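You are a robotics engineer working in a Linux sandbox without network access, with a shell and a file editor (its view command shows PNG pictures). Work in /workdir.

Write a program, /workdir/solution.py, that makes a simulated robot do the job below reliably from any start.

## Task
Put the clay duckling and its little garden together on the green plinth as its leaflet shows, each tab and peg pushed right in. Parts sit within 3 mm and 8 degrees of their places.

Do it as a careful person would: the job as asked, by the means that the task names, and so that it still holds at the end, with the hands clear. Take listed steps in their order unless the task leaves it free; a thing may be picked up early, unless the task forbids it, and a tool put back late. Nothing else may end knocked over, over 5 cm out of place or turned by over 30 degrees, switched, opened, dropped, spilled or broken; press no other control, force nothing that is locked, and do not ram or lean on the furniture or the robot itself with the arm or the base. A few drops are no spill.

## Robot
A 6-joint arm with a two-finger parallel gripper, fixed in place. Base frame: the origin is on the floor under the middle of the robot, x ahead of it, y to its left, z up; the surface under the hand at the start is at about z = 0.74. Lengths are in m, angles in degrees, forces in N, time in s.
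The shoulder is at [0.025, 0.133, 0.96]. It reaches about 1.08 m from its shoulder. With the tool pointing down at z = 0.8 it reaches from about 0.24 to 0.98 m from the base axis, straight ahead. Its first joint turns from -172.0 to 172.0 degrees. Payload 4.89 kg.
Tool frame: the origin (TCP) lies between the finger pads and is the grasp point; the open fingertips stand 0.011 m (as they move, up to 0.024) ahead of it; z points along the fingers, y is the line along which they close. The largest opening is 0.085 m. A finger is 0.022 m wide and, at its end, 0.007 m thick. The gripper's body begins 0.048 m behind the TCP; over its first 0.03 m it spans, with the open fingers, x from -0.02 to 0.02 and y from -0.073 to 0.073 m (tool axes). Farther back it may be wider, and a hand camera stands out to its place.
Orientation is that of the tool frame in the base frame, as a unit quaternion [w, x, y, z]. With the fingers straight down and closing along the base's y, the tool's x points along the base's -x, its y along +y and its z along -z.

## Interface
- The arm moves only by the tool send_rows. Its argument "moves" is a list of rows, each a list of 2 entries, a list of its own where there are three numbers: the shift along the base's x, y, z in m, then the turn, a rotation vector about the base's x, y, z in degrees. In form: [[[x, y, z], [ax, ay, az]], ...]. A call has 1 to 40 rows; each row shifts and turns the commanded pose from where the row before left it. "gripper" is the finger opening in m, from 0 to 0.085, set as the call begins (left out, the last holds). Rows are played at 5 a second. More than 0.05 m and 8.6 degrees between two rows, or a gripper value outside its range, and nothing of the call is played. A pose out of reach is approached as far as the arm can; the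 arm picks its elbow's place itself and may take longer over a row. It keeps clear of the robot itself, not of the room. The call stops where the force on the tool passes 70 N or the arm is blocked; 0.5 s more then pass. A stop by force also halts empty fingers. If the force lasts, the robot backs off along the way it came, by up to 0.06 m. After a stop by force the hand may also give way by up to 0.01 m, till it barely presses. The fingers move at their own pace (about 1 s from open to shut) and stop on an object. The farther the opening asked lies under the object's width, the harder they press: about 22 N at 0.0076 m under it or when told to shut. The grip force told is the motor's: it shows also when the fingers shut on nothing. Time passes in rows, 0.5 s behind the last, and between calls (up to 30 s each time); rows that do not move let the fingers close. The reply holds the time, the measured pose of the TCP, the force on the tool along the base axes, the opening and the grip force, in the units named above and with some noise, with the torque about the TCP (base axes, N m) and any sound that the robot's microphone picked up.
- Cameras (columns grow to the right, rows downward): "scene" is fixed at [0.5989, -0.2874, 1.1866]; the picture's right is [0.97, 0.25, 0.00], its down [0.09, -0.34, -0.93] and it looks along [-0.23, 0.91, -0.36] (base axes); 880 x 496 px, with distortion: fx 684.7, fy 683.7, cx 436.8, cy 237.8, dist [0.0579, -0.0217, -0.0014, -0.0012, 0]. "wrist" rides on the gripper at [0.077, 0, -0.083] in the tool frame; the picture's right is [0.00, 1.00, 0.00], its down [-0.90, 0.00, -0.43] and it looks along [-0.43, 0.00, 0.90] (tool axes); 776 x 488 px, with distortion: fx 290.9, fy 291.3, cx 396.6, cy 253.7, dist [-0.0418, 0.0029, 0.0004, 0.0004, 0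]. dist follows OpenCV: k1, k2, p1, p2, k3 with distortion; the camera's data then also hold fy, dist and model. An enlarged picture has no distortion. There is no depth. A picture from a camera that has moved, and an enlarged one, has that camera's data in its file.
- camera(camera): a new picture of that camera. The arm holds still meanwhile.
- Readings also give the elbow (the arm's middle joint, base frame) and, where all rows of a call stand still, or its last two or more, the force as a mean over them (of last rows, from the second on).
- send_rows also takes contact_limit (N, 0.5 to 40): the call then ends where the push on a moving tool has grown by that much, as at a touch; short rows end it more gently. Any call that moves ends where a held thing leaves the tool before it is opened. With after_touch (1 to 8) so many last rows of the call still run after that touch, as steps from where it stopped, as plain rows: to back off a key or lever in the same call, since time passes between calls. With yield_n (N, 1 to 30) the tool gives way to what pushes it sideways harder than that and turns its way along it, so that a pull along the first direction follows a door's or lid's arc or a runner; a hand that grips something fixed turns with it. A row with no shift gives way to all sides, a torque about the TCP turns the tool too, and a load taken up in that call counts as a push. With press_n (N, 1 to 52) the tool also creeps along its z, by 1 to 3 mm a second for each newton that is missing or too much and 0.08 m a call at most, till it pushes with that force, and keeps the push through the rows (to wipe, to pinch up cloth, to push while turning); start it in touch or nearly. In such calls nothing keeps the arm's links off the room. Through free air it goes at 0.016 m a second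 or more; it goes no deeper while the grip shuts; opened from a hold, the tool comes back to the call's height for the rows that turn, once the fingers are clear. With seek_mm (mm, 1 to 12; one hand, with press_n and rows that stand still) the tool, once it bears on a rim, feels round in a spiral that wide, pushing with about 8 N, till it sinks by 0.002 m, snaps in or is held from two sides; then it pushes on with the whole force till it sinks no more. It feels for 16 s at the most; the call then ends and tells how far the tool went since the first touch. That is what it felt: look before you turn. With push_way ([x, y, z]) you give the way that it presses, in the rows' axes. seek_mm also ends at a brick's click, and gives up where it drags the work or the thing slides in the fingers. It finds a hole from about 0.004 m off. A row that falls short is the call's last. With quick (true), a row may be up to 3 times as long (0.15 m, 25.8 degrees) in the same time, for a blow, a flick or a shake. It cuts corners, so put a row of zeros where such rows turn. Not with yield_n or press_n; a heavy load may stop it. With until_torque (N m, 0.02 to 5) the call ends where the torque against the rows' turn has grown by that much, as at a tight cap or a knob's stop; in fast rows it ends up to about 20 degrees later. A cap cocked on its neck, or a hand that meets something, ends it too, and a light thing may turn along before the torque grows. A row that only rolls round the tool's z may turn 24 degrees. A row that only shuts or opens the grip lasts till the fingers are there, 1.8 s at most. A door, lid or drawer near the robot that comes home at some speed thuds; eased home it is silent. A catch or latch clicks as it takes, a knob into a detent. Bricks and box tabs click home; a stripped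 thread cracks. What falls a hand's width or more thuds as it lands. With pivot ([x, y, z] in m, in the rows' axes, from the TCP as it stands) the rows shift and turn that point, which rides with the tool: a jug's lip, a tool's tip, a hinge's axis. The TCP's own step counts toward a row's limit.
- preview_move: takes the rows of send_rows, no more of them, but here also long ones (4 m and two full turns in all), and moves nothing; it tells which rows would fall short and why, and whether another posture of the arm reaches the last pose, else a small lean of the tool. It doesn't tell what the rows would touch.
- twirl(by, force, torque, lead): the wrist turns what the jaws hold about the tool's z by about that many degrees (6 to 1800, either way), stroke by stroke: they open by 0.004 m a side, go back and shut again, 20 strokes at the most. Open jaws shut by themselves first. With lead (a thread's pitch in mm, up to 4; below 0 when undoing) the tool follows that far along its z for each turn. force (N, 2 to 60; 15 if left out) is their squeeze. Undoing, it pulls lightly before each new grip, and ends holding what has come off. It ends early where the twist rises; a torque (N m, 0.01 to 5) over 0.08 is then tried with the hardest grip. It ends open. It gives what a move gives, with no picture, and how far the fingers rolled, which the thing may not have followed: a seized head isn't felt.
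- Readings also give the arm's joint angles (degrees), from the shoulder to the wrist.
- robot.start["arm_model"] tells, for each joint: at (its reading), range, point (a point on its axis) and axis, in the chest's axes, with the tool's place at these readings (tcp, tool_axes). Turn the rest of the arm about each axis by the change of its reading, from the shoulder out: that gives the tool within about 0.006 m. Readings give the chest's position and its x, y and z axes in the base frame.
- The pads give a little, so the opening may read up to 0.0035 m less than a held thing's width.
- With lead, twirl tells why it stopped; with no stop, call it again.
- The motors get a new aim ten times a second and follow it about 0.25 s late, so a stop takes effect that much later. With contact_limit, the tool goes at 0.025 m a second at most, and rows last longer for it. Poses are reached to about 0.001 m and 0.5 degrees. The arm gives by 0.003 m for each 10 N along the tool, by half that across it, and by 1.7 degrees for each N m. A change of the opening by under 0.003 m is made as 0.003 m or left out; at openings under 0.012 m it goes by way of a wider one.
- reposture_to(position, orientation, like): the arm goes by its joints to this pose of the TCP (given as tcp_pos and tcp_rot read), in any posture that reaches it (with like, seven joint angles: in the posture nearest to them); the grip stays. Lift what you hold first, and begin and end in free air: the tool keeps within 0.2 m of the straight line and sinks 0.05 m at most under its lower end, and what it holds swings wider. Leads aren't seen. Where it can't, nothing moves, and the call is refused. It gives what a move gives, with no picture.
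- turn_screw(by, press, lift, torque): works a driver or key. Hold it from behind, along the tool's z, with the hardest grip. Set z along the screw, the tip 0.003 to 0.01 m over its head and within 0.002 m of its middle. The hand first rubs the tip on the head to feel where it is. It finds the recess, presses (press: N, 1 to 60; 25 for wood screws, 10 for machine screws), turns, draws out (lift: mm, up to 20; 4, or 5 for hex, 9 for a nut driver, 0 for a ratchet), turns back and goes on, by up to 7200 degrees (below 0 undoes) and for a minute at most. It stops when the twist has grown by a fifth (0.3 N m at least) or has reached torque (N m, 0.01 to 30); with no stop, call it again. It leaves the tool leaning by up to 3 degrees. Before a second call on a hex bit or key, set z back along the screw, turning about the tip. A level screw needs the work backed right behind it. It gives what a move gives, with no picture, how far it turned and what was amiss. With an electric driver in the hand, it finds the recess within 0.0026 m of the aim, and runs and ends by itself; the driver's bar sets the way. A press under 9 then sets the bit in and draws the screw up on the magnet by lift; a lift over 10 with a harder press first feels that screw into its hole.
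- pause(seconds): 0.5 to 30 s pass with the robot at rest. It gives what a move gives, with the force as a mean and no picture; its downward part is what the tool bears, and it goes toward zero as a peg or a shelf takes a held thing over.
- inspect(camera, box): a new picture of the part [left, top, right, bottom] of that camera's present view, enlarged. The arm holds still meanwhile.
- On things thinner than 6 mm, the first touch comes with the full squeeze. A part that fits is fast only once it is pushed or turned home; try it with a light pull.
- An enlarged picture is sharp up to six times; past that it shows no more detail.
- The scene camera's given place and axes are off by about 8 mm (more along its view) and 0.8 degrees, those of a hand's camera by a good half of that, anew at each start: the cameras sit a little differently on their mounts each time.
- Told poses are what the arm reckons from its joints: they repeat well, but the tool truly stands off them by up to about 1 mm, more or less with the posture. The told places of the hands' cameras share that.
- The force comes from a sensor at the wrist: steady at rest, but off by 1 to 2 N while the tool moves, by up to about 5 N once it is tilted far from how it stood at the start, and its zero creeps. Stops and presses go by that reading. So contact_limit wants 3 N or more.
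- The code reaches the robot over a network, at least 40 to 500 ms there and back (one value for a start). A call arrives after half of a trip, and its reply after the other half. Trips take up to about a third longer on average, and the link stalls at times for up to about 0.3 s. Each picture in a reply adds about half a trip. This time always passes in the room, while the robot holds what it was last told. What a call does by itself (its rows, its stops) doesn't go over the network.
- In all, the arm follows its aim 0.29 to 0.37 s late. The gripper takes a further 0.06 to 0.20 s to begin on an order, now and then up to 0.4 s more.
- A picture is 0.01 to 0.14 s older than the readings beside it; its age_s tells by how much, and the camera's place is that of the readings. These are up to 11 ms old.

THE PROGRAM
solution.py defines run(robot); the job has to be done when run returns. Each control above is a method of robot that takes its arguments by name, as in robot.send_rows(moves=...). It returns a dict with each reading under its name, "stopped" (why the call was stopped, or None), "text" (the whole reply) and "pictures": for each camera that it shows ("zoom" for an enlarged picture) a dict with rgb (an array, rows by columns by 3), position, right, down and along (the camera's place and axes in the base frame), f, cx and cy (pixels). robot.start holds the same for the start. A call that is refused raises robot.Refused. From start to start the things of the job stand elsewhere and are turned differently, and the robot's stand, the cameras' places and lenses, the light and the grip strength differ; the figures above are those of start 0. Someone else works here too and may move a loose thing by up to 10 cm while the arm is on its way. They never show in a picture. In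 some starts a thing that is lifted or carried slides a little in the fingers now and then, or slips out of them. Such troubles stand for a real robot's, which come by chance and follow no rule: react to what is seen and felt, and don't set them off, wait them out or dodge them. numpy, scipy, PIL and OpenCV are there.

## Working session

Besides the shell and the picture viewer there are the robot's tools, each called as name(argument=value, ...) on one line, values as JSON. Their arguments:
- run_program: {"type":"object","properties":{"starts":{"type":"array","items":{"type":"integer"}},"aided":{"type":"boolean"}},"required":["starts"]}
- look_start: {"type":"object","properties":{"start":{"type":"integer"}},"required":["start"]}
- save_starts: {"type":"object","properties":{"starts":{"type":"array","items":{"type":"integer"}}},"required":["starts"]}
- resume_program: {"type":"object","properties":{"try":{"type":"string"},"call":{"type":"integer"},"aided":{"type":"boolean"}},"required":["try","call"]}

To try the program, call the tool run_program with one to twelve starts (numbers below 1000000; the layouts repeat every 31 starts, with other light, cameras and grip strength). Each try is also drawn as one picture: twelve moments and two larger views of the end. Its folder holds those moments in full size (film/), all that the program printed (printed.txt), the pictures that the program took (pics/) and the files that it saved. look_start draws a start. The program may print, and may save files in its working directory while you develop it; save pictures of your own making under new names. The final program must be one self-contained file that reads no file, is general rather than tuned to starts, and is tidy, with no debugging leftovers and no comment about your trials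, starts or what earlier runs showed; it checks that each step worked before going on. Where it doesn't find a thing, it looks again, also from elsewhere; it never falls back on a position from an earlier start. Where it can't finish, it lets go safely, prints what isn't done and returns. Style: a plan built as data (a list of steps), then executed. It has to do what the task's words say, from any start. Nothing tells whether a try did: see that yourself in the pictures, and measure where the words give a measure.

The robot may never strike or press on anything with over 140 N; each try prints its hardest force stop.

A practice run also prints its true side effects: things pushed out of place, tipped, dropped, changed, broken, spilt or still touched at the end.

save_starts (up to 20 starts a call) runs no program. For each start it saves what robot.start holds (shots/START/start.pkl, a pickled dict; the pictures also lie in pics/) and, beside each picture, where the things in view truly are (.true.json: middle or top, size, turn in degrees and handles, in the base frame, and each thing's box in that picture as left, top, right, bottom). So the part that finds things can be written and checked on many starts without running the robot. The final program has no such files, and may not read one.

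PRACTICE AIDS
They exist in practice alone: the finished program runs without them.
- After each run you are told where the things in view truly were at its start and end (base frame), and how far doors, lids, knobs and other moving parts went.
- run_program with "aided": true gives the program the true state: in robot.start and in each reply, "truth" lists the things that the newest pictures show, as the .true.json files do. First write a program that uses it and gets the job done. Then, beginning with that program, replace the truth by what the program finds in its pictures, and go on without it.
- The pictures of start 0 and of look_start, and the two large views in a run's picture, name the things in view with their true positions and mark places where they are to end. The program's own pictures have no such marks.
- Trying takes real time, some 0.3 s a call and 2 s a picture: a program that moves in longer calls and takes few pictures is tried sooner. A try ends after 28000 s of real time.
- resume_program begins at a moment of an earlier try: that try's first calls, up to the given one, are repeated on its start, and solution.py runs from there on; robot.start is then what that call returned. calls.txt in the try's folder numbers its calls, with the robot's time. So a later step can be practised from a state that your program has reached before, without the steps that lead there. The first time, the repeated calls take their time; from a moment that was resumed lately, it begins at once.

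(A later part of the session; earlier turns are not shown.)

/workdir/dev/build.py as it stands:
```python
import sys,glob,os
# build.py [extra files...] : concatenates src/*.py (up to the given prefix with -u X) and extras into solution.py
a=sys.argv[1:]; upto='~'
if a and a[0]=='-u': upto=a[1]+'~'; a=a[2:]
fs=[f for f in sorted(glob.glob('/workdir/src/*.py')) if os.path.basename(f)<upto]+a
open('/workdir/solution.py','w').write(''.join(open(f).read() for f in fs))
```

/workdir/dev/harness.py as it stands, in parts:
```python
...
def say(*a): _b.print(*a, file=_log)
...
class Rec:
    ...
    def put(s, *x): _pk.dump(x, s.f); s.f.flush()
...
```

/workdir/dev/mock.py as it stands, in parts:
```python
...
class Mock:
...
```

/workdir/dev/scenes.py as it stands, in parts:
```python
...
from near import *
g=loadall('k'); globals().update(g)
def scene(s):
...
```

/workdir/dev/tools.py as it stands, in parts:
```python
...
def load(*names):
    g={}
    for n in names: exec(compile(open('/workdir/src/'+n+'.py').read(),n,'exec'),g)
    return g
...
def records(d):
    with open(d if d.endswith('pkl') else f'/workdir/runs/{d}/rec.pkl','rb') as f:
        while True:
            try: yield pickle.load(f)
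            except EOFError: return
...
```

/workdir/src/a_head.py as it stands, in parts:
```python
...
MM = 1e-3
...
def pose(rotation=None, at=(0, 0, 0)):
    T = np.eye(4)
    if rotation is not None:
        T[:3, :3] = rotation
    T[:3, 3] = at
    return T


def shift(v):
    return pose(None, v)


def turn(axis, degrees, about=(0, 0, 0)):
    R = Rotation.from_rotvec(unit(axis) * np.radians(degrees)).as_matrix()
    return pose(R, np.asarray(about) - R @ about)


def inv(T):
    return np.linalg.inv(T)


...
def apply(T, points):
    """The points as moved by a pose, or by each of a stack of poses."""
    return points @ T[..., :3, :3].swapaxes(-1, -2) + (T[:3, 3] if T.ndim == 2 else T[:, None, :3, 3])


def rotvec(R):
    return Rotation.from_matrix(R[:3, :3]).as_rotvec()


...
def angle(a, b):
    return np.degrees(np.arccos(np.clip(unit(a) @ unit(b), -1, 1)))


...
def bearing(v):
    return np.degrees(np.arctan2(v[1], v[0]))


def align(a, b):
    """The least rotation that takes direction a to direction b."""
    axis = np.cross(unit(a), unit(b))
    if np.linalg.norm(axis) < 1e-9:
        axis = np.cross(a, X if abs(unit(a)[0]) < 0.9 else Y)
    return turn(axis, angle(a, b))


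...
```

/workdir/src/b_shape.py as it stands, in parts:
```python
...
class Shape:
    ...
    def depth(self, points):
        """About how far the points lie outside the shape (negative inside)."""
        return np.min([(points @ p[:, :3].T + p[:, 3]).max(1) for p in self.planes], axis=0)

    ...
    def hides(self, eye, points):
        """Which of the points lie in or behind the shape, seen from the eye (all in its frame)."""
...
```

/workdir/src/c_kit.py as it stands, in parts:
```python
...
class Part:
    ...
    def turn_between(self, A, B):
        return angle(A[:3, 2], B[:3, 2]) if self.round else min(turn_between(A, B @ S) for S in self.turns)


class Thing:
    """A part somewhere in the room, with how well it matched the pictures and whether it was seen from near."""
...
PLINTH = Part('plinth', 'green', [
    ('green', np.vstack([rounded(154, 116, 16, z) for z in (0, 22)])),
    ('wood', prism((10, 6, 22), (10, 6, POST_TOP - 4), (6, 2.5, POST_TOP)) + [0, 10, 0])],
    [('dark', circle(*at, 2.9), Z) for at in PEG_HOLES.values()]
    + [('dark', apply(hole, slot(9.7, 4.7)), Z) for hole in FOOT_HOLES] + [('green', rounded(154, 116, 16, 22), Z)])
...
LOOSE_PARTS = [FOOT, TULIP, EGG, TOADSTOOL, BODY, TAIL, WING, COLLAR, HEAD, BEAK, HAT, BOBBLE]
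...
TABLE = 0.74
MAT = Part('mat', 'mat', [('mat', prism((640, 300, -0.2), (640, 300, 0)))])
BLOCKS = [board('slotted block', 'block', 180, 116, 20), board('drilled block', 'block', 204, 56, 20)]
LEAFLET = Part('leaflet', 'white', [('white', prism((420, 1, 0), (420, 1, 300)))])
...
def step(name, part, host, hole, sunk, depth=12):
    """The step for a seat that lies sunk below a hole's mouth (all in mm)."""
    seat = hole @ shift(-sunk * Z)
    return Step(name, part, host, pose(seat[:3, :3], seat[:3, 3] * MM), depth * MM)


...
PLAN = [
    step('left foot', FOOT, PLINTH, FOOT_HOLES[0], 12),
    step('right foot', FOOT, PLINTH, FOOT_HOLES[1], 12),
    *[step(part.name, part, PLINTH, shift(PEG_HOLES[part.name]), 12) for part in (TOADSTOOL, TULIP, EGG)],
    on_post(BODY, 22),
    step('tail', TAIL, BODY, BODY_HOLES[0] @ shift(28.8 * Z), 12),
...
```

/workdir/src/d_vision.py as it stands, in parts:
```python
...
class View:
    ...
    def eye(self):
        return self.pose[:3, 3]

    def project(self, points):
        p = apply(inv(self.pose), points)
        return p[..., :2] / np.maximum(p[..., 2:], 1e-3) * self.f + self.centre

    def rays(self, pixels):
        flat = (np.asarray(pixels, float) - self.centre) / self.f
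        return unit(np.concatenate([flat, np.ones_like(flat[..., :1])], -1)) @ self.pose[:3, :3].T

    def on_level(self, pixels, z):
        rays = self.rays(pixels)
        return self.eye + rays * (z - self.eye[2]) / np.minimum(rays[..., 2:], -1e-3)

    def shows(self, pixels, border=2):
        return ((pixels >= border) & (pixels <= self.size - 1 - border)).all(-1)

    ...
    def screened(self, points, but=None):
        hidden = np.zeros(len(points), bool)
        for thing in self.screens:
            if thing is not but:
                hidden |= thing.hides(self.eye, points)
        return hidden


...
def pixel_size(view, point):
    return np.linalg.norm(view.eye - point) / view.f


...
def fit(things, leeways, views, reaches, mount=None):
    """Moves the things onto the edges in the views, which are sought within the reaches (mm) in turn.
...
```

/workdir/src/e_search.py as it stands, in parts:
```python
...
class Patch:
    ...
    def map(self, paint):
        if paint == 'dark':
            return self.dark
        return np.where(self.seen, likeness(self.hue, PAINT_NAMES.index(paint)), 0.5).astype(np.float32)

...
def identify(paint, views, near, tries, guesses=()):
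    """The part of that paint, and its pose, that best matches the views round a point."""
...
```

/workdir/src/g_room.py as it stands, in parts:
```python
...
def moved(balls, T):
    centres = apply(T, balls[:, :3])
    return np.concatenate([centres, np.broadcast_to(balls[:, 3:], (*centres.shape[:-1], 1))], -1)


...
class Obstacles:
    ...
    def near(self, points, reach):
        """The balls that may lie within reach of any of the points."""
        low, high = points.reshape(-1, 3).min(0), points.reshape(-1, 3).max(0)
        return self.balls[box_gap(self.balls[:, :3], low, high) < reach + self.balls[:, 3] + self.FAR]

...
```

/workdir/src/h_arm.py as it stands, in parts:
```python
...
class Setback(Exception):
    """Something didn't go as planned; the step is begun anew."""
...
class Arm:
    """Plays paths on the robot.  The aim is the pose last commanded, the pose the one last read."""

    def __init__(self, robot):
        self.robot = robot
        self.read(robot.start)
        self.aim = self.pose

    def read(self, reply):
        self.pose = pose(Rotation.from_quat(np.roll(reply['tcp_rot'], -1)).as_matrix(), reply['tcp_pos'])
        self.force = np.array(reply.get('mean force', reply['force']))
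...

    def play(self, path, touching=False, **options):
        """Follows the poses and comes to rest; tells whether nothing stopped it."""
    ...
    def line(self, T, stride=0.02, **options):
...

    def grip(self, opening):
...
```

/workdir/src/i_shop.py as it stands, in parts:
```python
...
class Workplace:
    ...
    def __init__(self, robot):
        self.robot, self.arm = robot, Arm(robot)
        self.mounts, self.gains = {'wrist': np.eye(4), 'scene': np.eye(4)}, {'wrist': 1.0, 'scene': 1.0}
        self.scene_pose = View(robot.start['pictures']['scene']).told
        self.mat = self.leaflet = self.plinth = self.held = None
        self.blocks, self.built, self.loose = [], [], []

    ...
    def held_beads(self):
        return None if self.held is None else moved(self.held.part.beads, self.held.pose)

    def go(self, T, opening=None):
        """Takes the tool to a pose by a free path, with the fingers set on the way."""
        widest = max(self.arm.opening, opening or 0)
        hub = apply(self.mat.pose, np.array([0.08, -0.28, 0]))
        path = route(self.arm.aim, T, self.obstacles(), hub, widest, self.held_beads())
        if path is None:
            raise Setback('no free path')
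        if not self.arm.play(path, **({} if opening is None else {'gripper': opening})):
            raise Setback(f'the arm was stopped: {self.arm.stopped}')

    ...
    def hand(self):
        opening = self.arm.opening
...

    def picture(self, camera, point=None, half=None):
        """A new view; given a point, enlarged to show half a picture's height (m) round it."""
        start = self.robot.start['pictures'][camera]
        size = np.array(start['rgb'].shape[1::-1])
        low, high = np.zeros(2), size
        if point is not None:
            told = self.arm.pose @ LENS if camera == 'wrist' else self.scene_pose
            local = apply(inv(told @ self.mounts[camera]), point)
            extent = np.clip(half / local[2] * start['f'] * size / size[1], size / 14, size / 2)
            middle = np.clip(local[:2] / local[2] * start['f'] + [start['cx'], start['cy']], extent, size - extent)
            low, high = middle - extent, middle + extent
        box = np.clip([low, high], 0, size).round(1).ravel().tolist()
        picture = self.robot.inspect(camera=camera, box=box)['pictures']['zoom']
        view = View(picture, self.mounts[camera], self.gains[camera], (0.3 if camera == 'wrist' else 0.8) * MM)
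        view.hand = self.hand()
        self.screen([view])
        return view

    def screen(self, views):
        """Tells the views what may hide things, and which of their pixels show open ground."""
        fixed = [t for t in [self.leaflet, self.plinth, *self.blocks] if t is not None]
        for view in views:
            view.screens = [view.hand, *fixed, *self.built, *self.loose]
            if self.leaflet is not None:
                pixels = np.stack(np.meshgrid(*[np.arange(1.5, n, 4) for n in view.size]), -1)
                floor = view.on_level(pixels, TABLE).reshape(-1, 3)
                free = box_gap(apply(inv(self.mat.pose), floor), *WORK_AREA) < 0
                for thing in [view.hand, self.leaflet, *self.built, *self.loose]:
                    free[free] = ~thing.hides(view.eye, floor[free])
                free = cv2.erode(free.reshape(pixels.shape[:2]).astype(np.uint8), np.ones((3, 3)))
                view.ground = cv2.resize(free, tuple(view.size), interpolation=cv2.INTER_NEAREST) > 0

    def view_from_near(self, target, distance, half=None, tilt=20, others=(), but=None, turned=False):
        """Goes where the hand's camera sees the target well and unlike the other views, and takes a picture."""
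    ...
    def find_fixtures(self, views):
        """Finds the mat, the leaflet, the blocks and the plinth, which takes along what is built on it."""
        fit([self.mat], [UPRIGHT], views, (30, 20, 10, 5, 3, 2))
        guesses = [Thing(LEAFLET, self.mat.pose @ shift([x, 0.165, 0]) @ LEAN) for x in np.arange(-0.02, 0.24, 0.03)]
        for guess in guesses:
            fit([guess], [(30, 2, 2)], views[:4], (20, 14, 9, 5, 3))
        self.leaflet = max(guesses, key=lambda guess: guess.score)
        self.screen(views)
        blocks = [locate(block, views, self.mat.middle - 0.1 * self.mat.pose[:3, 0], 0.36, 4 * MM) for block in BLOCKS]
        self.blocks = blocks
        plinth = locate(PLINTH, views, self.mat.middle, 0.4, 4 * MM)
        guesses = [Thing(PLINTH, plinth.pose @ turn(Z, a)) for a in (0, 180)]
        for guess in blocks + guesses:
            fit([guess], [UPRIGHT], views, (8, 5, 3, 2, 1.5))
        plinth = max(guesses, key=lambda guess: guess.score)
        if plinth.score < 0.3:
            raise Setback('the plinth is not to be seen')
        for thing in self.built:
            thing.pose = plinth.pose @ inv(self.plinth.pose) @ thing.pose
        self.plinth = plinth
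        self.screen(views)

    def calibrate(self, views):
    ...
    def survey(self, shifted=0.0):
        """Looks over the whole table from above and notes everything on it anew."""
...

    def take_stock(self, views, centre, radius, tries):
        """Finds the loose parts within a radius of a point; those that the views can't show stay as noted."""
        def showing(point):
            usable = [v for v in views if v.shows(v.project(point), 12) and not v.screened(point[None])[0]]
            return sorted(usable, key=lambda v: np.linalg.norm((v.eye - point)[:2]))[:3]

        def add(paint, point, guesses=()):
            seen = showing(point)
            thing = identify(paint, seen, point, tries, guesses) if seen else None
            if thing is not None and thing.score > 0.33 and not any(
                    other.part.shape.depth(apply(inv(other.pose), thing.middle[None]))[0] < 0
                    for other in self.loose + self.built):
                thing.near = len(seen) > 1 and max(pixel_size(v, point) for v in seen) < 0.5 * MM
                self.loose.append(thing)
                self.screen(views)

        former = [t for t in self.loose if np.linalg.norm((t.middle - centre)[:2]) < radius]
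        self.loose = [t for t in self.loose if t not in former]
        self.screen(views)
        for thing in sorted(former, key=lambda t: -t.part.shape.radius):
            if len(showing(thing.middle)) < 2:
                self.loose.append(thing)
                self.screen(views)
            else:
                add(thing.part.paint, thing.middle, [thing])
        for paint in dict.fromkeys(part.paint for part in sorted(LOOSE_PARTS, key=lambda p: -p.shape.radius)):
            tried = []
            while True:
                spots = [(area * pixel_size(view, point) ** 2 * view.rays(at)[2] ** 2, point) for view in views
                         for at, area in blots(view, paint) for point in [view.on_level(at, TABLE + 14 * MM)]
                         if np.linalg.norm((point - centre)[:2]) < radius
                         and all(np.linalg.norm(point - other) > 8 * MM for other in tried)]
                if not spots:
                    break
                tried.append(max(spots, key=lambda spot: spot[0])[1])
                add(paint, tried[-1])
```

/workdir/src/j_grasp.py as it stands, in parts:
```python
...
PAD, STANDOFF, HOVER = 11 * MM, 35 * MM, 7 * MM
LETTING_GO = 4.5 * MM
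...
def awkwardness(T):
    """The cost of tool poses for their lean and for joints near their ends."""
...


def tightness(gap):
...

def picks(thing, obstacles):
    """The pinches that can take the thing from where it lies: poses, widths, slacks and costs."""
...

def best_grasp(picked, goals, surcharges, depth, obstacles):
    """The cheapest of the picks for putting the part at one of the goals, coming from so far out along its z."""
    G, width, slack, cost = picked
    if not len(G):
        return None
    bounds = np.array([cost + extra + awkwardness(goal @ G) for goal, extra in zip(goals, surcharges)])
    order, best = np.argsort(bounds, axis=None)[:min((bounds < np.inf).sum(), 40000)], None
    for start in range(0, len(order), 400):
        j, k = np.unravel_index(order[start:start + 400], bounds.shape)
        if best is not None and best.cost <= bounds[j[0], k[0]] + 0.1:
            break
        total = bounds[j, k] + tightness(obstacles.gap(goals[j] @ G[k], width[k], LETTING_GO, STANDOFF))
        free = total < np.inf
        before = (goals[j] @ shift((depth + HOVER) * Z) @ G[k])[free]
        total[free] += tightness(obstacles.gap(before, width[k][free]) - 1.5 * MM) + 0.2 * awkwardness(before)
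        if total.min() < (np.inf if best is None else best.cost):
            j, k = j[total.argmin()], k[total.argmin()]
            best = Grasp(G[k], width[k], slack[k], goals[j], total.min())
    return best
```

View /tmp/a.png

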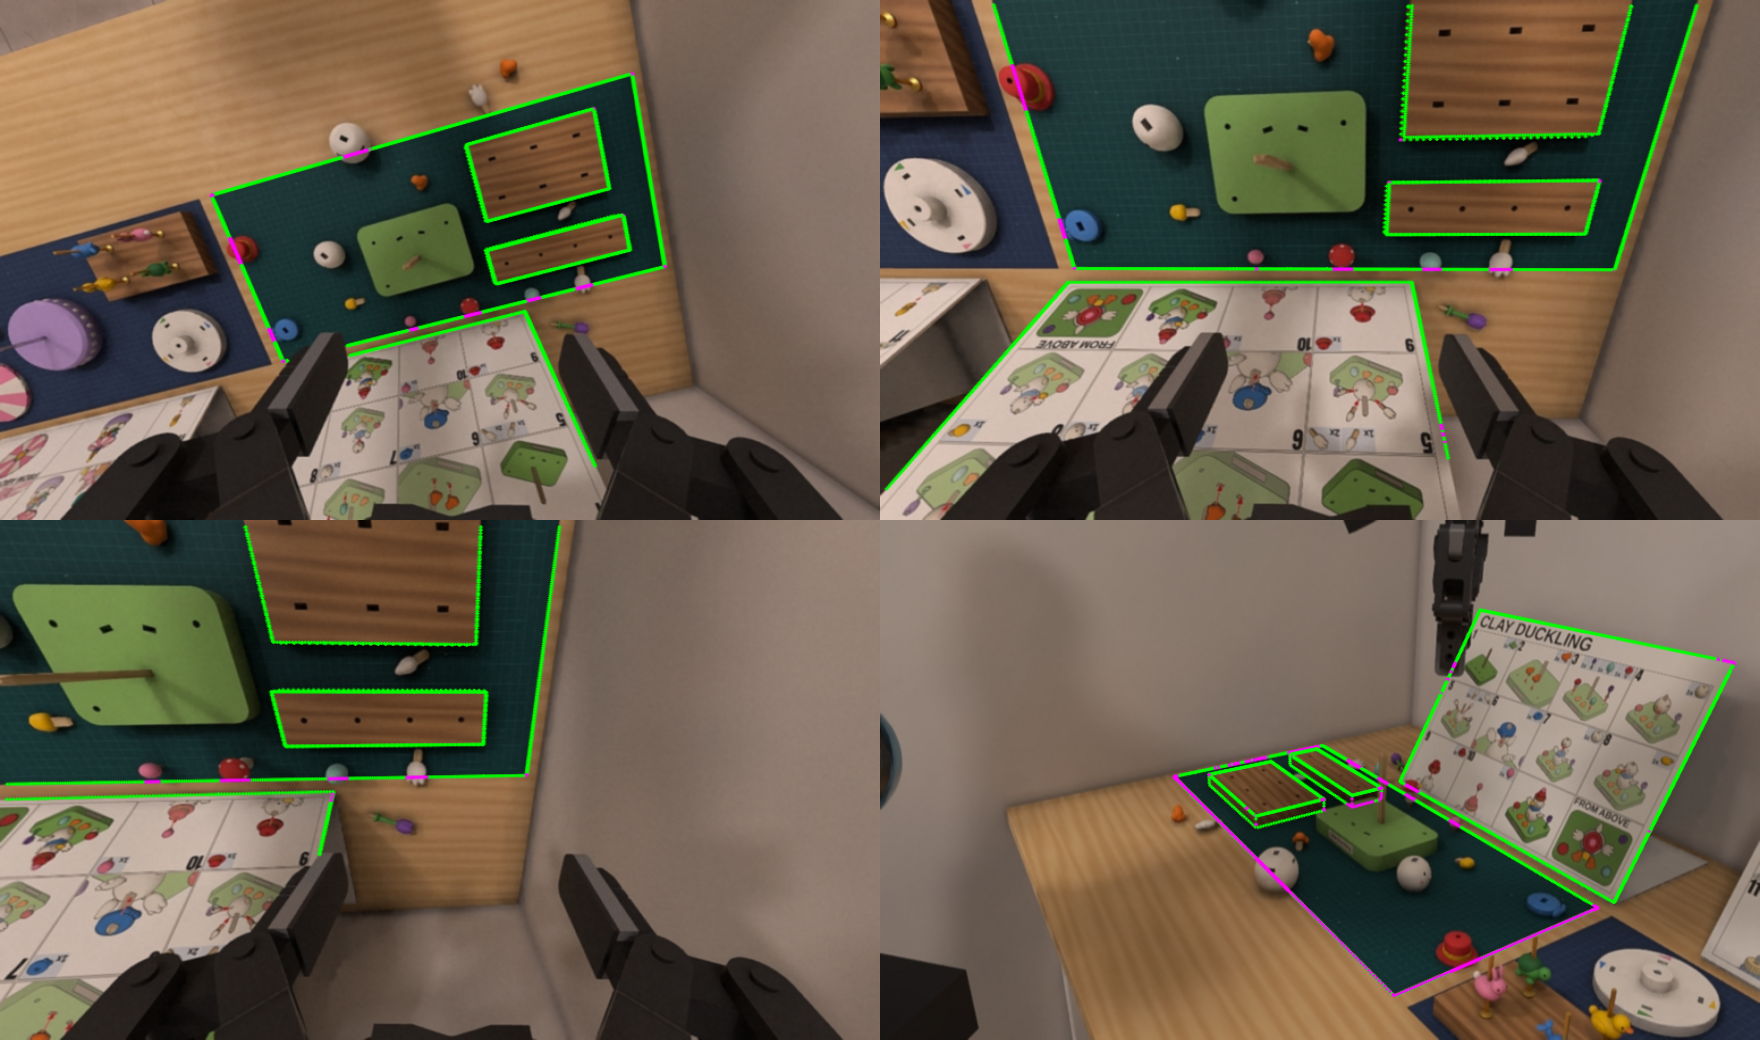

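```bash
cd /workdir && python3 - <<'E'
import re
p='src/i_shop.py'; s=open(p).read()
s=s.replace("self.mat = self.leaflet = self.plinth = self.held = None","self.mat = self.leaflet = self.plinth = self.held = self.hold = None")
s=s.replace("moved(self.held.part.beads, self.held.pose)","moved(self.held.part.beads, self.hold)")
s=s.replace("""        view.hand = self.hand()
        self.screen([view])
        return view
""","""        view.hand = self.hand()
        if self.held is not None:
            self.held.pose = self.arm.pose @ self.hold
        self.screen([view])
        return view
""")
s=s.replace("fixed = [t for t in [self.leaflet, self.plinth, *self.blocks] if t is not None]","fixed = [t for t in [self.leaflet, self.plinth, *self.blocks, self.held] if t is not None]")
s=s.replace("""        for thing in self.built:
            thing.pose = plinth.pose @ inv(self.plinth.pose) @ thing.pose
        self.plinth = plinth
        self.screen(views)
""","""        self.move_plinth(plinth)
        self.screen(views)

    def move_plinth(self, found):
        for thing in self.built:
            thing.pose = found.pose @ inv(self.plinth.pose) @ thing.pose
        self.plinth = self.plinth or found
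        self.plinth.pose = found.pose
""")
s=s.replace("Finds the mat, the leaflet, the blocks and the plinth, which takes along what is built on it.","Finds the mat, the leaflet, the blocks and the plinth.")
i=s.index("    def take_stock")
s=s[:i]+'''    def take_stock(self, views, centre, radius, tries):
        """Finds and lists the loose parts within a radius of a point; those that the views can't show stay as noted."""
        def showing(point):
            usable = [v for v in views if v.shows(v.project(point), 12) and not v.screened(point[None])[0]]
            return sorted(usable, key=lambda v: np.linalg.norm((v.eye - point)[:2]))[:3]

        def landing(view, pixel):
            low, high = (view.on_level(pixel, TABLE + height) for height in (14 * MM, 33 * MM))
            return high if any(t.hides(view.eye, low[None])[0] for t in [self.plinth, *self.blocks]) else low

        def add(paint, point, guesses=()):
            seen = showing(point)
            thing = identify(paint, seen, point, tries, guesses) if seen else None
            if thing is None:
                return
            thing.near = len(seen) > 1 and max(pixel_size(v, point) for v in seen) < 0.5 * MM
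            if thing.score > (0.3 if thing.near else 0.2) and not any(
                    other.part.shape.depth(apply(inv(other.pose), thing.middle[None]))[0] < 0
                    for other in self.loose + self.built):
                found.append(thing)
                self.loose.append(thing)
                self.screen(views)

        former, found = [t for t in self.loose if np.linalg.norm((t.middle - centre)[:2]) < radius], []
        self.loose = [t for t in self.loose if t not in former]
        self.screen(views)
        for thing in sorted(former, key=lambda t: -t.part.shape.radius):
            if len(showing(thing.middle)) < 2:
                self.loose.append(thing)
                self.screen(views)
            else:
                add(thing.part.paint, thing.middle, [thing])
        for paint in dict.fromkeys(part.paint for part in sorted(LOOSE_PARTS, key=lambda p: -p.shape.radius)):
            tried = []
            while True:
                spots = [(area * pixel_size(view, point) ** 2 * view.rays(at)[2] ** 2, point) for view in views
                         for at, area in blots(view, paint) for point in [landing(view, at)]
                         if np.linalg.norm((point - centre)[:2]) < radius
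                         and all(np.linalg.norm(point - other) > 8 * MM for other in tried)]
                if not spots:
                    break
                tried.append(max(spots, key=lambda spot: spot[0])[1])
                add(paint, tried[-1])
        return found

    def look_closely(self, thing):
        views = []
        for _ in range(2):
            views.append(self.view_from_near(thing.middle, 0.21, 0.075, 24, views, thing))
        return self.take_stock(views, thing.middle, 0.06, 6)

    def find(self, part):
        """A loose part of that kind, freshly seen from near.  If it isn't where it was, the table is searched again."""
        for shifted in (None, 0.0, 0.04, -0.04):
            if shifted is not None:
                self.survey(shifted)
            suspects = [t for t in self.loose if t.part is part or (shifted is not None and t.part.paint == part.paint)]
            for suspect in sorted(suspects, key=lambda t: (t.part is not part, -t.score)):
                found = [t for t in self.look_closely(suspect) if t.part is part and t.score > 0.42]
                if found:
                    return min(found, key=lambda t: np.linalg.norm(t.middle - suspect.middle))
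        raise Setback(f'no {part.name} is to be seen')
'''
open(p,'w').write(s)
E
cat > src/k_build.py <<'E'


# ---------------------------------------------------------------- handling the parts

def lying(part, attitude, spot):
    """The part's pose in that attitude, with its middle over a spot and its lowest point on the table."""
    T = pose(attitude[:3, :3])
    middle = apply(T, part.shape.middle)
    return shift([spot[0] - middle[0], spot[1] - middle[1], TABLE - apply(T, part.shape.points)[:, 2].min()]) @ T


class Builder(Workplace):
    """Carries out steps: finds the part, takes it, grips it anew if need be, sets it in and checks its seat."""
    ATTEMPTS = 12
    PIVOTS = [np.eye(4)] + [turn(Y, a) for a in (-30, -14, 14, 30)] + [turn(a, b) for a in (X, Z) for b in (-14, 14)]

    def __init__(self, robot):
        super().__init__(robot)
        self.width = self.lay_up = None

    def host(self, step):
        return next(t for t in [self.plinth, *self.built] if t.part is step.host)

    def goals(self, step):
        return self.host(step).pose @ step.seat @ step.part.turns

    def seat_error(self, step, thing):
        """How far the part stands out of its seat, how far beside it (m), and by what angle it is turned."""
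        seat = self.goals(step)[0]
        x, y, z = apply(inv(seat), thing.pose[:3, 3])
        return z, np.hypot(x, y), step.part.turn_between(thing.pose, seat)

    # ------------------------------------------------------------ planning

    def clearings(self, thing):
        """The three roomiest spots on the table."""
        grid = np.array([[x, y, 0] for x in np.arange(-0.16, 0.29, 0.04) for y in np.arange(-0.3, 0.01, 0.04)])
        spots = apply(self.mat.pose, grid)
        balls = self.obstacles([thing]).balls
        room = (cdist(spots[:, :2], balls[:, :2]) - balls[:, 3]).min(1)
        room[np.any([t.part.shape.depth(apply(inv(t.pose), spots + MM * Z)) < 0 for t in [self.plinth, *self.blocks]], 0)] = 0
        merit, chosen = np.minimum(room, 0.13) - 0.1 * np.linalg.norm(grid - [0.08, -0.16, 0], axis=1), []
        for _ in range(3):
            chosen.append(spots[merit.argmax()])
            merit[np.linalg.norm(spots - chosen[-1], axis=1) < 0.06] -= 0.03
        return chosen

    def onward_costs(self, step, laid, obstacles):
        """For poses of the step's part on the table that differ only in place and heading: the cost of going on."""
        picked = [picks(Thing(step.part, T), obstacles) for T in laid[:24:6]]
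        grasp = best_grasp([*map(np.concatenate, zip(*picked))], self.goals(step), 0, step.depth, obstacles)
        if grasp is None:
            return np.full(len(laid), 40.0)
        T = laid @ grasp.pose
        gap = obstacles.gap(T, grasp.width, grasp.slack, STANDOFF)
        costs = awkwardness(T) + awkwardness(T @ shift(-STANDOFF * Z)) + tightness(gap)
        return np.minimum(grasp.cost + costs - min(costs.min(), 40), 40)

    def stages(self, thing, up, step):
        """Poses for laying down a part that lay with that side up, and what each costs from there on."""
        part, obstacles, spots = thing.part, self.obstacles([thing]), self.clearings(thing)
        rests = [min(part.turns[:, :3, :3] @ rest, key=lambda r: angle(r, up)) for rest in part.rests]
        goals, costs = [], []
        for rest in [up] + [rest for rest in rests if angle(rest, up) > 15 and part is step.part]:
            laid = np.array([lying(part, turn(Z, yaw) @ align(rest, Z), spot) for spot in spots for yaw in range(0, 360, 15)])
            onward = self.onward_costs(step, laid, obstacles) if part is step.part else np.zeros(len(laid))
            for short in [0] + [a for a in (20, 40, 60) if a < angle(rest, up) - 30]:
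                tipped = turn(np.cross(up, rest), short) if short else np.eye(4)
                poses = np.array([lying(part, T @ tipped, apply(T, part.shape.middle)) for T in laid])
                for drop in (0, 3, 8):
                    goals.append(shift(drop * MM * Z) @ poses)
                    costs.append(onward + drop / 2 + short / 4 + 1.5 * (rest is not up))
        return np.concatenate(goals), np.concatenate(costs)

    def choose(self, thing, step):
        """What to take next and how: the part for its seat, or for laying it more handily, or a part in its way."""
        obstacles = self.obstacles([thing])
        picked = picks(thing, obstacles)
        options = [best_grasp(picked, self.goals(step), 0, step.depth, obstacles)] if thing.part is step.part else []
        if len(picked[0]) and not any(grasp and grasp.cost < 3.5 for grasp in options):
            options.append(best_grasp(picked, *self.stages(thing, thing.pose[2, :3], step), 0, obstacles))
        return min(filter(None, options), key=lambda grasp: grasp.cost, default=None)

    def as_held(self, goals, surcharges, depth):
        """The best of the goals for the part as it sits in the hand."""
        held = np.array([inv(self.hold)]), np.array([self.width]), np.zeros(1), np.zeros(1)
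        return best_grasp(held, goals, surcharges, depth, self.obstacles(), allowance=MM)

    # ------------------------------------------------------------ taking and laying down

    def feel(self, direction, way, limit, stride=1.5 * MM):
        """Moves in short steps, yielding sideways, till the push reaches the limit (N); tells how far it went."""
        start, gone = self.arm.pose[:3, 3], 0
        for _ in range(int(3 * way / stride) + 6):
            force = self.arm.force - self.arm.tare
            push, gone = -force @ direction, (self.arm.pose[:3, 3] - start) @ direction
            side = force + push * direction
            if gone > way - 0.2 * MM or (push > limit and np.linalg.norm(side) < 0.3 * push):
                break
            ahead = min(stride, way - gone, max(limit + 2 - push, 0) * 0.3 * MM * stride / (1.5 * MM))
            ahead *= np.linalg.norm(side) < 3
            if not self.arm.line(shift(ahead * direction + 0.12 * MM * side) @ self.arm.aim, touching=True):
                raise Setback(f'the arm was stopped: {self.arm.stopped}')
        return gone

    def draw_back(self):
        self.arm.line(self.arm.aim @ shift(-STANDOFF * Z), 0.008)

    def take(self, thing, grasp, way_out):
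        """Grips the part where a last look shows it, lifts it and sees how it sits in the hand."""
        T, noted = thing.pose @ grasp.pose, thing.middle
        self.go(T @ shift(-STANDOFF * Z), grasp.width + grasp.slack)
        fit([thing], [(1, 2, 3)], [self.picture('wrist', noted, 0.045)], (3, 2, 1.5, 1))
        if thing.score < 0.3 or np.linalg.norm(thing.middle - noted) > 3 * MM:
            raise Setback(f'the {thing.part.name} has been moved')
        T = shift((thing.middle - noted) * [1, 1, 0]) @ T
        self.arm.tare = self.arm.force
        self.arm.line(T @ shift(-1.5 * MM * Z), 0.004, contact_limit=4)
        if np.linalg.norm((self.arm.pose - T)[:3, 3]) > 4 * MM:
            self.draw_back()
            raise Setback(f'the fingers met something beside the {thing.part.name}')
        self.arm.line(T, touching=True)
        borne = (self.arm.force - self.arm.tare)[2]
        if borne > 1:
            self.arm.line(shift((0.3 * borne + 0.5) * MM * Z) @ self.arm.aim, touching=True)
        self.arm.grip(0)
        if not -6 * MM < self.arm.opening - grasp.width < 3 * MM:
            self.arm.grip(grasp.width + grasp.slack)
            self.draw_back()
            raise Setback(f'the fingers missed the {thing.part.name}')
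        self.loose.remove(thing)
        self.held, self.hold, self.lay_up = thing, inv(self.arm.pose) @ thing.pose, thing.pose[2, :3]
        self.width = max(grasp.width, self.arm.opening)
        lifts = [shift(way) @ self.arm.aim for way in way_out or (0.03 * Z, -STANDOFF * T[:3, 2])]
        gaps = self.obstacles().gap(np.array(lifts), self.width, held=self.held_beads())
        if not self.arm.line(lifts[np.minimum(gaps, 6 * MM).argmax()], 0.006):
            raise Setback(f'the arm was stopped: {self.arm.stopped}')
        self.see_hold([self.picture('wrist', apply(self.arm.pose @ self.hold, thing.part.shape.middle), 0.045)])

    def see_hold(self, views):
        """Finds the held part in the views, even if it has turned or slid in the fingers."""
        held, trials = self.held, []
        for pivot in self.PIVOTS:
            held.pose = self.arm.pose @ pivot @ self.hold
            fit([held], [(2, 10, 10)], views, (4, 3, 2, 1.5, 1, 0.7))
            trials.append((held.evidence * (1 if trials else 1.08), held.score, held.pose))
        _, held.score, held.pose = max(trials, key=lambda trial: trial[0])
        self.hold = inv(self.arm.pose) @ held.pose

    def let_go(self):
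        """Opens the fingers a little and draws them back; gives the part."""
        thing, self.held = self.held, None
        thing.pose = self.arm.pose @ self.hold
        self.arm.grip(self.width + LETTING_GO)
        self.draw_back()
        return thing

    def lay_down(self, step):
        """Lays the held part on a free spot, in the way that suits the step best."""
        grasp = self.as_held(*self.stages(self.held, self.lay_up, step), 0)
        if grasp is None:
            raise Setback(f'no place to lay the {self.held.part.name}')
        T = grasp.goal @ grasp.pose
        self.go(shift(0.025 * Z) @ T)
        self.arm.tare = self.arm.force
        self.arm.line(shift(3 * MM * Z) @ T, 0.004, contact_limit=4)
        self.feel(-Z, (self.arm.pose - T)[2, 3] + 0.5 * MM, 1.0)
        self.loose.append(self.let_go())

    # ------------------------------------------------------------ setting in

    def sight(self, point):
        """Views of a point on the model from both cameras, with the plinth's pose brought up to date."""
        views = [self.picture('wrist', point, 0.06), self.picture('scene', point, 0.09)]
        found, self.plinth.pose = Thing(PLINTH, self.plinth.pose), self.plinth.pose
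        for view in views:
            view.screens.remove(self.plinth)
        fit([found], [(1.5, 0.05, 1)], views, (4, 3, 2, 1.2, 0.8))
        if found.score < 0.3:
            self.plinth.score = 0
            raise Setback('the plinth has been moved')
        self.move_plinth(found)
        self.screen(views)
        return views

    def compare(self, thing, step, views):
        """Fits a part and its host together."""
        host = self.host(step)
        fit([thing, host], [(1.5, 6, 6), (0.5, 0.05, 0.3) if host is self.plinth else (1, 0.5, 3)], views,
            (2, 1.5, 1, 0.7, 0.6))

    def aim(self, step, distance):
        """The tool's pose that holds the part so far before its hole."""
        goal = min(self.goals(step), key=lambda goal: turn_between(goal, self.arm.pose @ self.hold))
        if step.part.round:
            attitude = self.arm.pose @ self.hold
            goal = pose((align(attitude[:3, 2], goal[:3, 2]) @ attitude)[:3, :3], goal[:3, 3])
        return goal @ shift((step.depth + distance) * Z) @ inv(self.hold)

    def set_in(self, step, grasp):
        """Lines the held part up with its hole by sight and feels it in, down to its seat."""
        self.go(grasp.goal @ shift((step.depth + 0.022) * Z) @ grasp.pose)
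        for distance in (5 * MM, 2 * MM):
            views = self.sight(apply(self.arm.pose @ self.hold, np.zeros(3)))
            self.see_hold(views)
            self.compare(self.held, step, views)
            self.hold = inv(self.arm.pose) @ self.held.pose
            if self.as_held(self.goals(step), 0, step.depth) is None:
                raise Setback(f'the {step.part.name} has turned in the fingers')
            self.arm.line(self.aim(step, distance), 0.004, contact_limit=4)
        self.arm.tare = self.arm.force
        inward = -self.goals(step)[0][:3, 2]
        way = step.depth + 2 * MM
        gone = self.feel(inward, min(way, 0.012), 7)
        if way > 0.02 and gone > 0.011:
            gone += self.feel(inward, way - gone - 3 * MM, 7, 5 * MM)
        if gone > min(way, 0.012) - 2 * MM:
            gone += self.feel(inward, way - gone + 3 * MM, 8)
        if gone < way - 2.5 * MM:
            self.arm.line(shift(-(gone + 0.01) * inward) @ self.arm.aim, 0.004)
            raise Setback(f'the {step.part.name} does not go in')

    def seated(self, step, thing):
        out, beside, turned = self.seat_error(step, thing)
        return thing.score > 0.3 and out < 2 * MM and beside < 2.2 * MM and turned < 7

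    def attempt(self, step):
        """Does one move toward the step's end; tells whether the part now sits."""
        if self.held is None:
            thing = self.find(step.part)
            if self.seated(step, thing):
                self.loose.remove(thing)
                self.built.append(thing)
                return True
            out, beside, _ = self.seat_error(step, thing)
            stuck = out < step.depth and beside < 4 * MM
            grasp = self.choose(thing, step)
            if grasp is None:
                raise Setback(f'the {thing.part.name} cannot be gripped')
            self.take(thing, grasp, [(step.depth - out + 0.015) * self.goals(step)[0][:3, 2]] if stuck else [])
        grasp = self.as_held(self.goals(step), 0, step.depth) if self.held.part is step.part else None
        if grasp is None:
            self.lay_down(step)
            return False
        self.set_in(step, grasp)
        thing = self.let_go()
        self.loose.append(thing)
        self.compare(thing, step, self.sight(thing.middle))
        if not self.seated(step, thing):
            raise Setback(f'the {step.part.name} does not sit right')
        self.loose.remove(thing)
        self.built.append(thing)
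        return True

    def carry_out(self, step):
        for _ in range(self.ATTEMPTS):
            try:
                if self.attempt(step):
                    return
            except Setback as setback:
                print(f'{step.name}: {setback}')
                self.recover(step)
        raise Setback(f'the {step.name} could not be set in')

    def recover(self, step):
        """Takes note of a part that has left the fingers and of a plinth that has been moved."""
        self.arm.play([self.arm.aim] * 3)
        if self.held is not None and self.arm.opening < 4 * MM:
            self.held = None
            self.arm.line(shift(0.03 * Z) @ self.arm.aim)
            self.survey()
        elif self.plinth.score == 0:
            if self.held is not None:
                self.lay_down(step)
            self.survey()
E
python3 - <<'E'
p='/workdir/src/j_grasp.py'; s=open(p).read()
s=s.replace("def best_grasp(picked, goals, surcharges, depth, obstacles):","def best_grasp(picked, goals, surcharges, depth, obstacles, allowance=0.0):")
s=s.replace("""    bounds = np.array([cost + extra + awkwardness(goal @ G) for goal, extra in zip(goals, surcharges)])
""","""    bounds = np.array([cost + awkwardness(goal @ G) for goal in goals]) + np.reshape(surcharges, (-1, 1))
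""")
s=s.replace("LETTING_GO, STANDOFF))\n","LETTING_GO, STANDOFF) + allowance)\n")
s=s.replace("width[k][free]) - 1.5 * MM)","width[k][free]) + allowance - 1.5 * MM)")
open(p,'w').write(s)
p='/workdir/src/h_arm.py'; s=open(p).read()
s=s.replace("        self.aim = self.pose\n\n    def read","        self.aim, self.tare = self.pose, self.force\n\n    def read")
s=s.replace("The aim is the pose last commanded, the pose the one last read.","The aim is the pose last commanded, the pose the one last read,\n    and the tare the force that was read in free air.\n    ")
open(p,'w').write(s)
p='/workdir/src/i_shop.py'; s=open(p).read()
s=s.replace("        self.plinth.pose = found.pose\n","        self.plinth.pose, self.plinth.score = found.pose, found.score\n")
open(p,'w').write(s)
p='/workdir/src/k_build.py'; s=open(p).read()
s=s.replace("found, self.plinth.pose = Thing(PLINTH, self.plinth.pose), self.plinth.pose","found = Thing(PLINTH, self.plinth.pose)")
open(p,'w').write(s)
E
python3 - <<'E'
import sys; sys.path.insert(0,'/workdir/dev')
from tools import *
for i,r in enumerate(records('010_start9')):
    if r[0]=='inspect':
        print({k:(v if k not in('pictures','truth','text') else '..') for k,v in r[2].items()}); print(r[2].get('truth')); break
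for i,r in enumerate(records('010_start9')):
    if r[0]=='send_rows':
        print({k:(v if k not in('pictures','truth') else type(v)) for k,v in r[2].items()}); break
E
```

```text
{'stopped': None, 'text': '..', '1.01 times; it has an f, cx and cy of its own': '', 'truth': '..', 'pictures': '..'}
[{'name': 'green plinth', 'centre': [0.454, 0.565, 0.802], 'size': [0.154, 0.116, 0.123], 'yaw': -44.0, 'tilt': 0, 'foot_top_z': [0.74, 0.863]}, {'name': 'duckling foot', 'centre': [0.26, 0.763, 0.748], 'size': [0.023, 0.026, 0.024], 'yaw': -51.0, 'tilt': 44, 'foot_top_z': [0.73, 0.765]}, {'name': 'duckling foot', 'centre': [0.514, 0.672, 0.748], 'size': [0.023, 0.026, 0.024], 'yaw': -117.0, 'tilt': 44, 'foot_top_z': [0.73, 0.765]}, {'name': 'clay toadstool', 'centre': [0.222, 0.804, 0.762], 'size': [0.027, 0.027, 0.045], 'yaw': 83.0, 'tilt': 1, 'foot_top_z': [0.74, 0.785]}, {'name': 'clay tulip', 'centre': [0.469, 0.727, 0.747], 'size': [0.018, 0.018, 0.056], 'yaw': -101.0, 'tilt': 86, 'foot_top_z': [0.735, 0.759]}, {'name': 'egg ornament', 'centre': [0.436, 0.67, 0.751], 'size': [0.022, 0.022, 0.04], 'yaw': -116.0, 'tilt': 104, 'foot_top_z': [0.732, 0.771]}, {'name': 'duckling body', 'centre': [0.527, 0.359, 0.763], 'size': [0.053, 0.053, 0.046], 'yaw': 167.0, 'tilt': 0, 'foot_top_z': [0.74, 0.786]}, {'name': 'duckling wing', 'centre': [0.5, 0.709, 0.746], 'size': [0.023, 0.013, 0.046], 'yaw': -41.0, 'tilt': 83, 'foot_top_z': [0.733, 0.758]}, {'name': 'duckling wing', 'centre': [0.386, 0.48, 0.747], 'size': [0.023, 0.013, 0.046], 'yaw': -174.0, 'tilt': 102, 'foot_top_z': [0.735, 0.759]}, {'name': 'duckling tail', 'centre': [0.309, 0.364, 0.746], 'size': [0.015, 0.015, 0.039], 'yaw': -80.0, 'tilt': 76, 'foot_top_z': [0.734, 0.758]}, {'name': 'bow collar', 'centre': [0.589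, 0.536, 0.745], 'size': [0.038, 0.043, 0.01], 'yaw': 134.0, 'tilt': 0, 'foot_top_z': [0.74, 0.75]}, {'name': 'duckling head', 'centre': [0.621, 0.442, 0.758], 'size': [0.043, 0.041, 0.036], 'yaw': -128.0, 'tilt': 0, 'foot_top_z': [0.74, 0.776]}, {'name': 'duckling beak', 'centre': [0.235, 0.696, 0.745], 'size': [0.019, 0.012, 0.031], 'yaw': -146.0, 'tilt': 77, 'foot_top_z': [0.735, 0.755]}, {'name': 'duckling hat', 'centre': [0.559, 0.62, 0.751], 'size': [0.044, 0.044, 0.023], 'yaw': 117.0, 'tilt': 0, 'foot_top_z': [0.74, 0.763]}, {'name': 'hat bobble', 'centre': [0.385, 0.865, 0.752], 'size': [0.017, 0.017, 0.024], 'yaw': -150.0, 'tilt': 0, 'foot_top_z': [0.74, 0.764]}, {'name': 'carousel bunny', 'centre': [0.623, 0.237, 0.786], 'size': [0.037, 0.019, 0.073], 'yaw': -45.0, 'tilt': 0, 'foot_top_z': [0.749, 0.822]}]
{'stopped': None, 'text': "t: 4.3\ntcp_pos: [0.4587, 0.504, 1.0802]\ntcp_rot: [-0.128, 0.153, 0.979, 0.03]\nforce: [0.8, -0.4, 0.6]\nmean force: [0.77, 0.03, 0.46]\nwrist_torque: [0.03, 0.06, 0.01]\nopening: 0.0852\nfinger_force: 0.1\njoint angles: [34.7, 22.0, 0.0, 71.7, 85.3, 77.3, 51.6]\nelbow: [0.187, 0.097, 1.3542]\njoints allow a turn about the tool's z of: [120.0, -220.0]\nchest position: [0.0001, -0.0001, 0.9602]\nchest axes: [[1.0, 0.0, 0.0], [0.0, 1.0, 0.0], [0.0, 0.0, 1.0]]", 't': 4.3, 'tcp_pos': [0.4587, 0.504, 1.0802], 'tcp_rot': [-0.128, 0.153, 0.979, 0.03], 'force': [0.8, -0.4, 0.6], 'mean force': [0.77, 0.03, 0.46], 'wrist_torque': [0.03, 0.06, 0.01], 'opening': 0.0852, 'finger_force': 0.1, 'joint angles': [34.7, 22.0, 0.0, 71.7, 85.3, 77.3, 51.6], 'elbow': [0.187, 0.097, 1.3542], "joints allow a turn about the tool's z of": [120.0, -220.0], 'chest position': [0.0001, -0.0001, 0.9602], 'chest axes': [[1.0, 0.0, 0.0], [0.0, 1.0, 0.0], [0.0, 0.0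, 1.0]], 'truth': <class 'list'>, 'pictures': <class 'dict'>}
```

```bash
cd /workdir && cat > dev/main.py <<'E'


# ---- dev: logging wrappers, checkpoints, resume (config in /workdir/dev/cfg.py)
import os as _os
CFG = {}
exec(open('/workdir/dev/cfg.py').read(), CFG)
_P = {p.name: p for p in LOOSE_PARTS + BLOCKS + [PLINTH, MAT, LEAFLET]}
def dump(w):
    d = lambda t: None if t is None else (t.part.name, t.pose, t.score, t.near)
    s = {k: d(getattr(w, k)) for k in ('mat', 'leaflet', 'plinth', 'held')}
    s.update({k: [d(t) for t in getattr(w, k)] for k in ('blocks', 'built', 'loose')})
    s['plain'] = copy.deepcopy({k: v for k, v in vars(w).items() if k not in s and k not in ('robot', 'arm')})
    s['arm'] = {k: v for k, v in vars(w.arm).items() if k != 'robot'}
    return s
def undump(w, s):
    def mk(d):
        if d is None: return None
        t = Thing(_P[d[0]], d[1]); t.score, t.near = d[2:]; return t
    for k in ('mat', 'leaflet', 'plinth', 'held'): setattr(w, k, mk(s[k]))
    for k in ('blocks', 'built', 'loose'): setattr(w, k, [mk(d) for d in s[k]])
    vars(w).update(s['plain']); vars(w.arm).update(s['arm'])
def vs_truth(w, t):
    c = [x for x in (w.robot.truth or []) if np.linalg.norm(t.middle - x['centre']) < .03 and t.part.name in x['name'] and not (t.part.name == 'hat' and 'bobble' in x['name'])]
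    s = f"{t.part.name} s{t.score:.2f} t{angle(t.pose[:3, 2], Z):.1f} y{bearing(t.pose[:3, 0]):.1f}"
    if c:
        x = min(c, key=lambda x: np.linalg.norm(t.middle - x['centre'])); s += f" [e{((t.middle - x['centre']) * 1000).round(1)} t{x['tilt']} y{x['yaw']}]"
    return s
def wrap(cls, name, after=None, before=None):
    if not hasattr(cls, name): return
    f = getattr(cls, name)
    def g(self, *a, **k):
        t0 = _time.process_time(); b = before(self, *a, **k) if before else None
        r = f(self, *a, **k)
        if after:
            m = after(self, r, b, *a, **k)
            if m: say(f"#{self.robot.n} t{self.robot.t:.0f} {name} ({_time.process_time() - t0:.1f}s) {m}")
        return r
    setattr(cls, name, g)
def _ck(w, step, *a):
    w.robot.put('state', step.name, (w.robot.n, dump(w))); say(f"#{w.robot.n} t{w.robot.t:.0f} == attempt {step.name}")
def _hd(A, B):
    d = inv(A[0]) @ B if False else B @ inv(A)
    return f"d{(B[:3, 3] - A[:3, 3]) * 1000} r{np.degrees(rotvec(d))}"
wrap(Builder, 'attempt', before=_ck)
wrap(Builder, 'survey', lambda w, r, b, *a: '; '.join(vs_truth(w, t) for t in [w.plinth] + w.loose))
wrap(Builder, 'look_closely', lambda w, r, b, *a: '; '.join(vs_truth(w, t) for t in r) or 'nothing')
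wrap(Builder, 'choose', lambda w, g, b, t, *a: 'None' if g is None else f"cost {g.cost:.1f} w{g.width * 1000:.1f} lean {angle((t.pose @ g.pose)[:3, 2], -Z):.0f}>{angle((g.goal @ g.pose)[:3, 2], -Z):.0f} goal z{g.goal[2, 3]:.3f} t{angle(g.goal[:3, 2], Z):.0f}")
wrap(Builder, 'as_held', lambda w, g, b, *a: 'None' if g is None else f"cost {g.cost:.1f}")
wrap(Builder, 'take', lambda w, r, b, *a: f"opening {w.arm.opening * 1000:.1f}")
wrap(Builder, 'see_hold', lambda w, r, b, *a, **k: vs_truth(w, w.held) + ' ' + _hd(b, w.hold), lambda w, *a, **k: w.hold)
wrap(Builder, 'sight', lambda w, r, b, *a, **k: vs_truth(w, w.plinth) + ' ' + _hd(b, w.plinth.pose), lambda w, *a, **k: w.plinth.pose)
wrap(Builder, 'compare', lambda w, r, b, t, st, *a: vs_truth(w, t) + ' | ' + vs_truth(w, w.host(st)) + ' err %.1f %.1f %.1f' % tuple(np.array(w.seat_error(st, t)) * [1000, 1000, 1]) + f" sd{np.sqrt(np.diag(t.doubt))[:3] * 1000}")
wrap(Builder, 'lay_down', lambda w, r, b, *a: vs_truth(w, w.loose[-1]))
def _f0(w, d, *a, **k): w.arm.trace = (d, w.arm.pose[:3, 3], [])
def _f1(w, r, b, *a, **k):
    tr = w.arm.trace[2]; w.arm.trace = None; return f"gone {r * 1000:.1f}/{a[1] * 1000:.1f}: " + ' '.join(tr)
wrap(Builder, 'feel', _f1, _f0)
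def _play(a, r, b, *x, **k):
    tr = getattr(a, 'trace', None)
    if tr:
        f = a.force - a.tare; p = -f @ tr[0]; tr[2].append(f"{(a.pose[:3, 3] - tr[1]) @ tr[0] * 1000:.1f}:{p:.1f}/{np.linalg.norm(f + p * tr[0]):.1f}")
    if not r: return f'STOPPED {a.stopped}'
wrap(Arm, 'play', _play)
def print(*a): say('PRINT', *a)

def run(robot):
    r = Rec(robot); steps = PLAN
    if CFG.get('resume'):
        d, n = CFG['resume']
        with open(f'/workdir/runs/{d}/rec.pkl', 'rb') as f:
            while True:
                x = _pk.load(f)
                if x[0] == 'start': r.start = x[2]; r.put(*x)
                if x[0] == 'state' and x[2][0] == n: break
        w = Builder(r); undump(w, x[2][1]); r.n = n; steps = PLAN[[s.name for s in PLAN].index(x[1]):]
    try:
        if not CFG.get('resume'):
            w = Builder(r); w.survey()
        for step in steps:
            if step.name in CFG.get('skip', ()): continue
            w.carry_out(step)
            if step.name == CFG.get('last'): break
        if CFG.get('then'): exec(CFG['then'], dict(globals(), w=w, r=r))
        say('END ok')
    except Exception:
        say(_tb.format_exc())
    r.put('state', 'end', (r.n, dump(w)))
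E
echo "last='egg'" > dev/cfg.py; python3 dev/build.py dev/harness.py dev/main.py
cat > /tmp/q.py <<'E'
import sys; sys.path.insert(0,'/workdir/dev')
from scenes import *
for s in map(int,sys.argv[1:]):
    w0=scene(s); w=Builder(mock.Mock(s)); vars(w).update({k:v for k,v in vars(w0).items() if k not in('robot','arm')})
    for st in PLAN:
        goals=w.goals(st); c=[t for t in w.loose if t.part is st.part]
        if c:
            x=c[0]; t0=time.time(); G=w.choose(x,st)
            print(st.name,x.tilt,None if G is None else (round(G.cost,1),round(angle((x.pose@G.pose)[:3,2],-Z)),round(angle((G.goal@G.pose)[:3,2],-Z)),round(angle(G.goal[:3,2],Z)),G.goal[2,3].round(3)),round(time.time()-t0,1),flush=True)
            w.loose.remove(x)
        b=Thing(st.part,goals[0]); b.near=True; w.built.append(b)
E
sed -i "s/g=loadall('k')/g=loadall('l')/" dev/scenes.py; python3 /tmp/q.py 4 6
```

```text
left foot 161 None 5.6
right foot 44 (np.float64(40.9), 0, 0, 45, np.float64(0.741)) 1.6
toadstool 1 (np.float64(-0.0), 0, 0, 0, np.float64(0.75)) 1.6
tulip 86 (np.float64(2.4), 30, 67, 0, np.float64(0.75)) 0.5
egg 0 (np.float64(0.0), 0, 0, 0, np.float64(0.75)) 1.5
body 0 (np.float64(0.4), 30, 30, 0, np.float64(0.762)) 2.2
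tail 76 (np.float64(3.3), 0, 0, 76, np.float64(0.742)) 1.8
right wing 82 (np.float64(9.3), 38, 38, 83, np.float64(0.744)) 2.0
left wing 83 (np.float64(10.6), 53, 53, 83, np.float64(0.747)) 2.0
collar 0 (np.float64(2.4), 0, 0, 0, np.float64(0.808)) 0.4
head 0 (np.float64(0.0), 0, 0, 0, np.float64(0.817)) 1.5
beak 77 (np.float64(2.3), 0, 13, 90, np.float64(0.834)) 0.6
hat 0 (np.float64(-0.0), 0, 0, 0, np.float64(0.853)) 1.5
bobble 0 (np.float64(0.6), 0, 0, 0, np.float64(0.869)) 3.9
left foot 154 None 4.1
right foot 47 (np.float64(42.7), 0, 0, 45, np.float64(0.741)) 1.4
toadstool 1 (np.float64(-0.0), 0, 0, 0, np.float64(0.75)) 3.0
tulip 86 (np.float64(1.7), 30, 56, 0, np.float64(0.75)) 0.9
egg 0 (np.float64(-0.0), 0, 0, 0, np.float64(0.75)) 2.8
body 0 (np.float64(0.4), 30, 30, 0, np.float64(0.762)) 3.0
tail 76 (np.float64(2.4), 52, 28, 51, np.float64(0.792)) 0.3
right wing 83 (np.float64(5.5), 30, 15, 56, np.float64(0.791)) 2.4
left wing 83 (np.float64(4.7), 30, 15, 56, np.float64(0.791)) 2.0
collar 0 (np.float64(2.4), 0, 0, 0, np.float64(0.808)) 0.3
head 0 (np.float64(0.0), 0, 0, 0, np.float64(0.817)) 2.2
beak 77 (np.float64(2.2), 0, 13, 90, np.float64(0.834)) 0.7
hat 0 (np.float64(-0.0), 0, 0, 0, np.float64(0.853)) 1.6
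bobble 0 (np.float64(0.8), 8, 7, 0, np.float64(0.869)) 1.1
```

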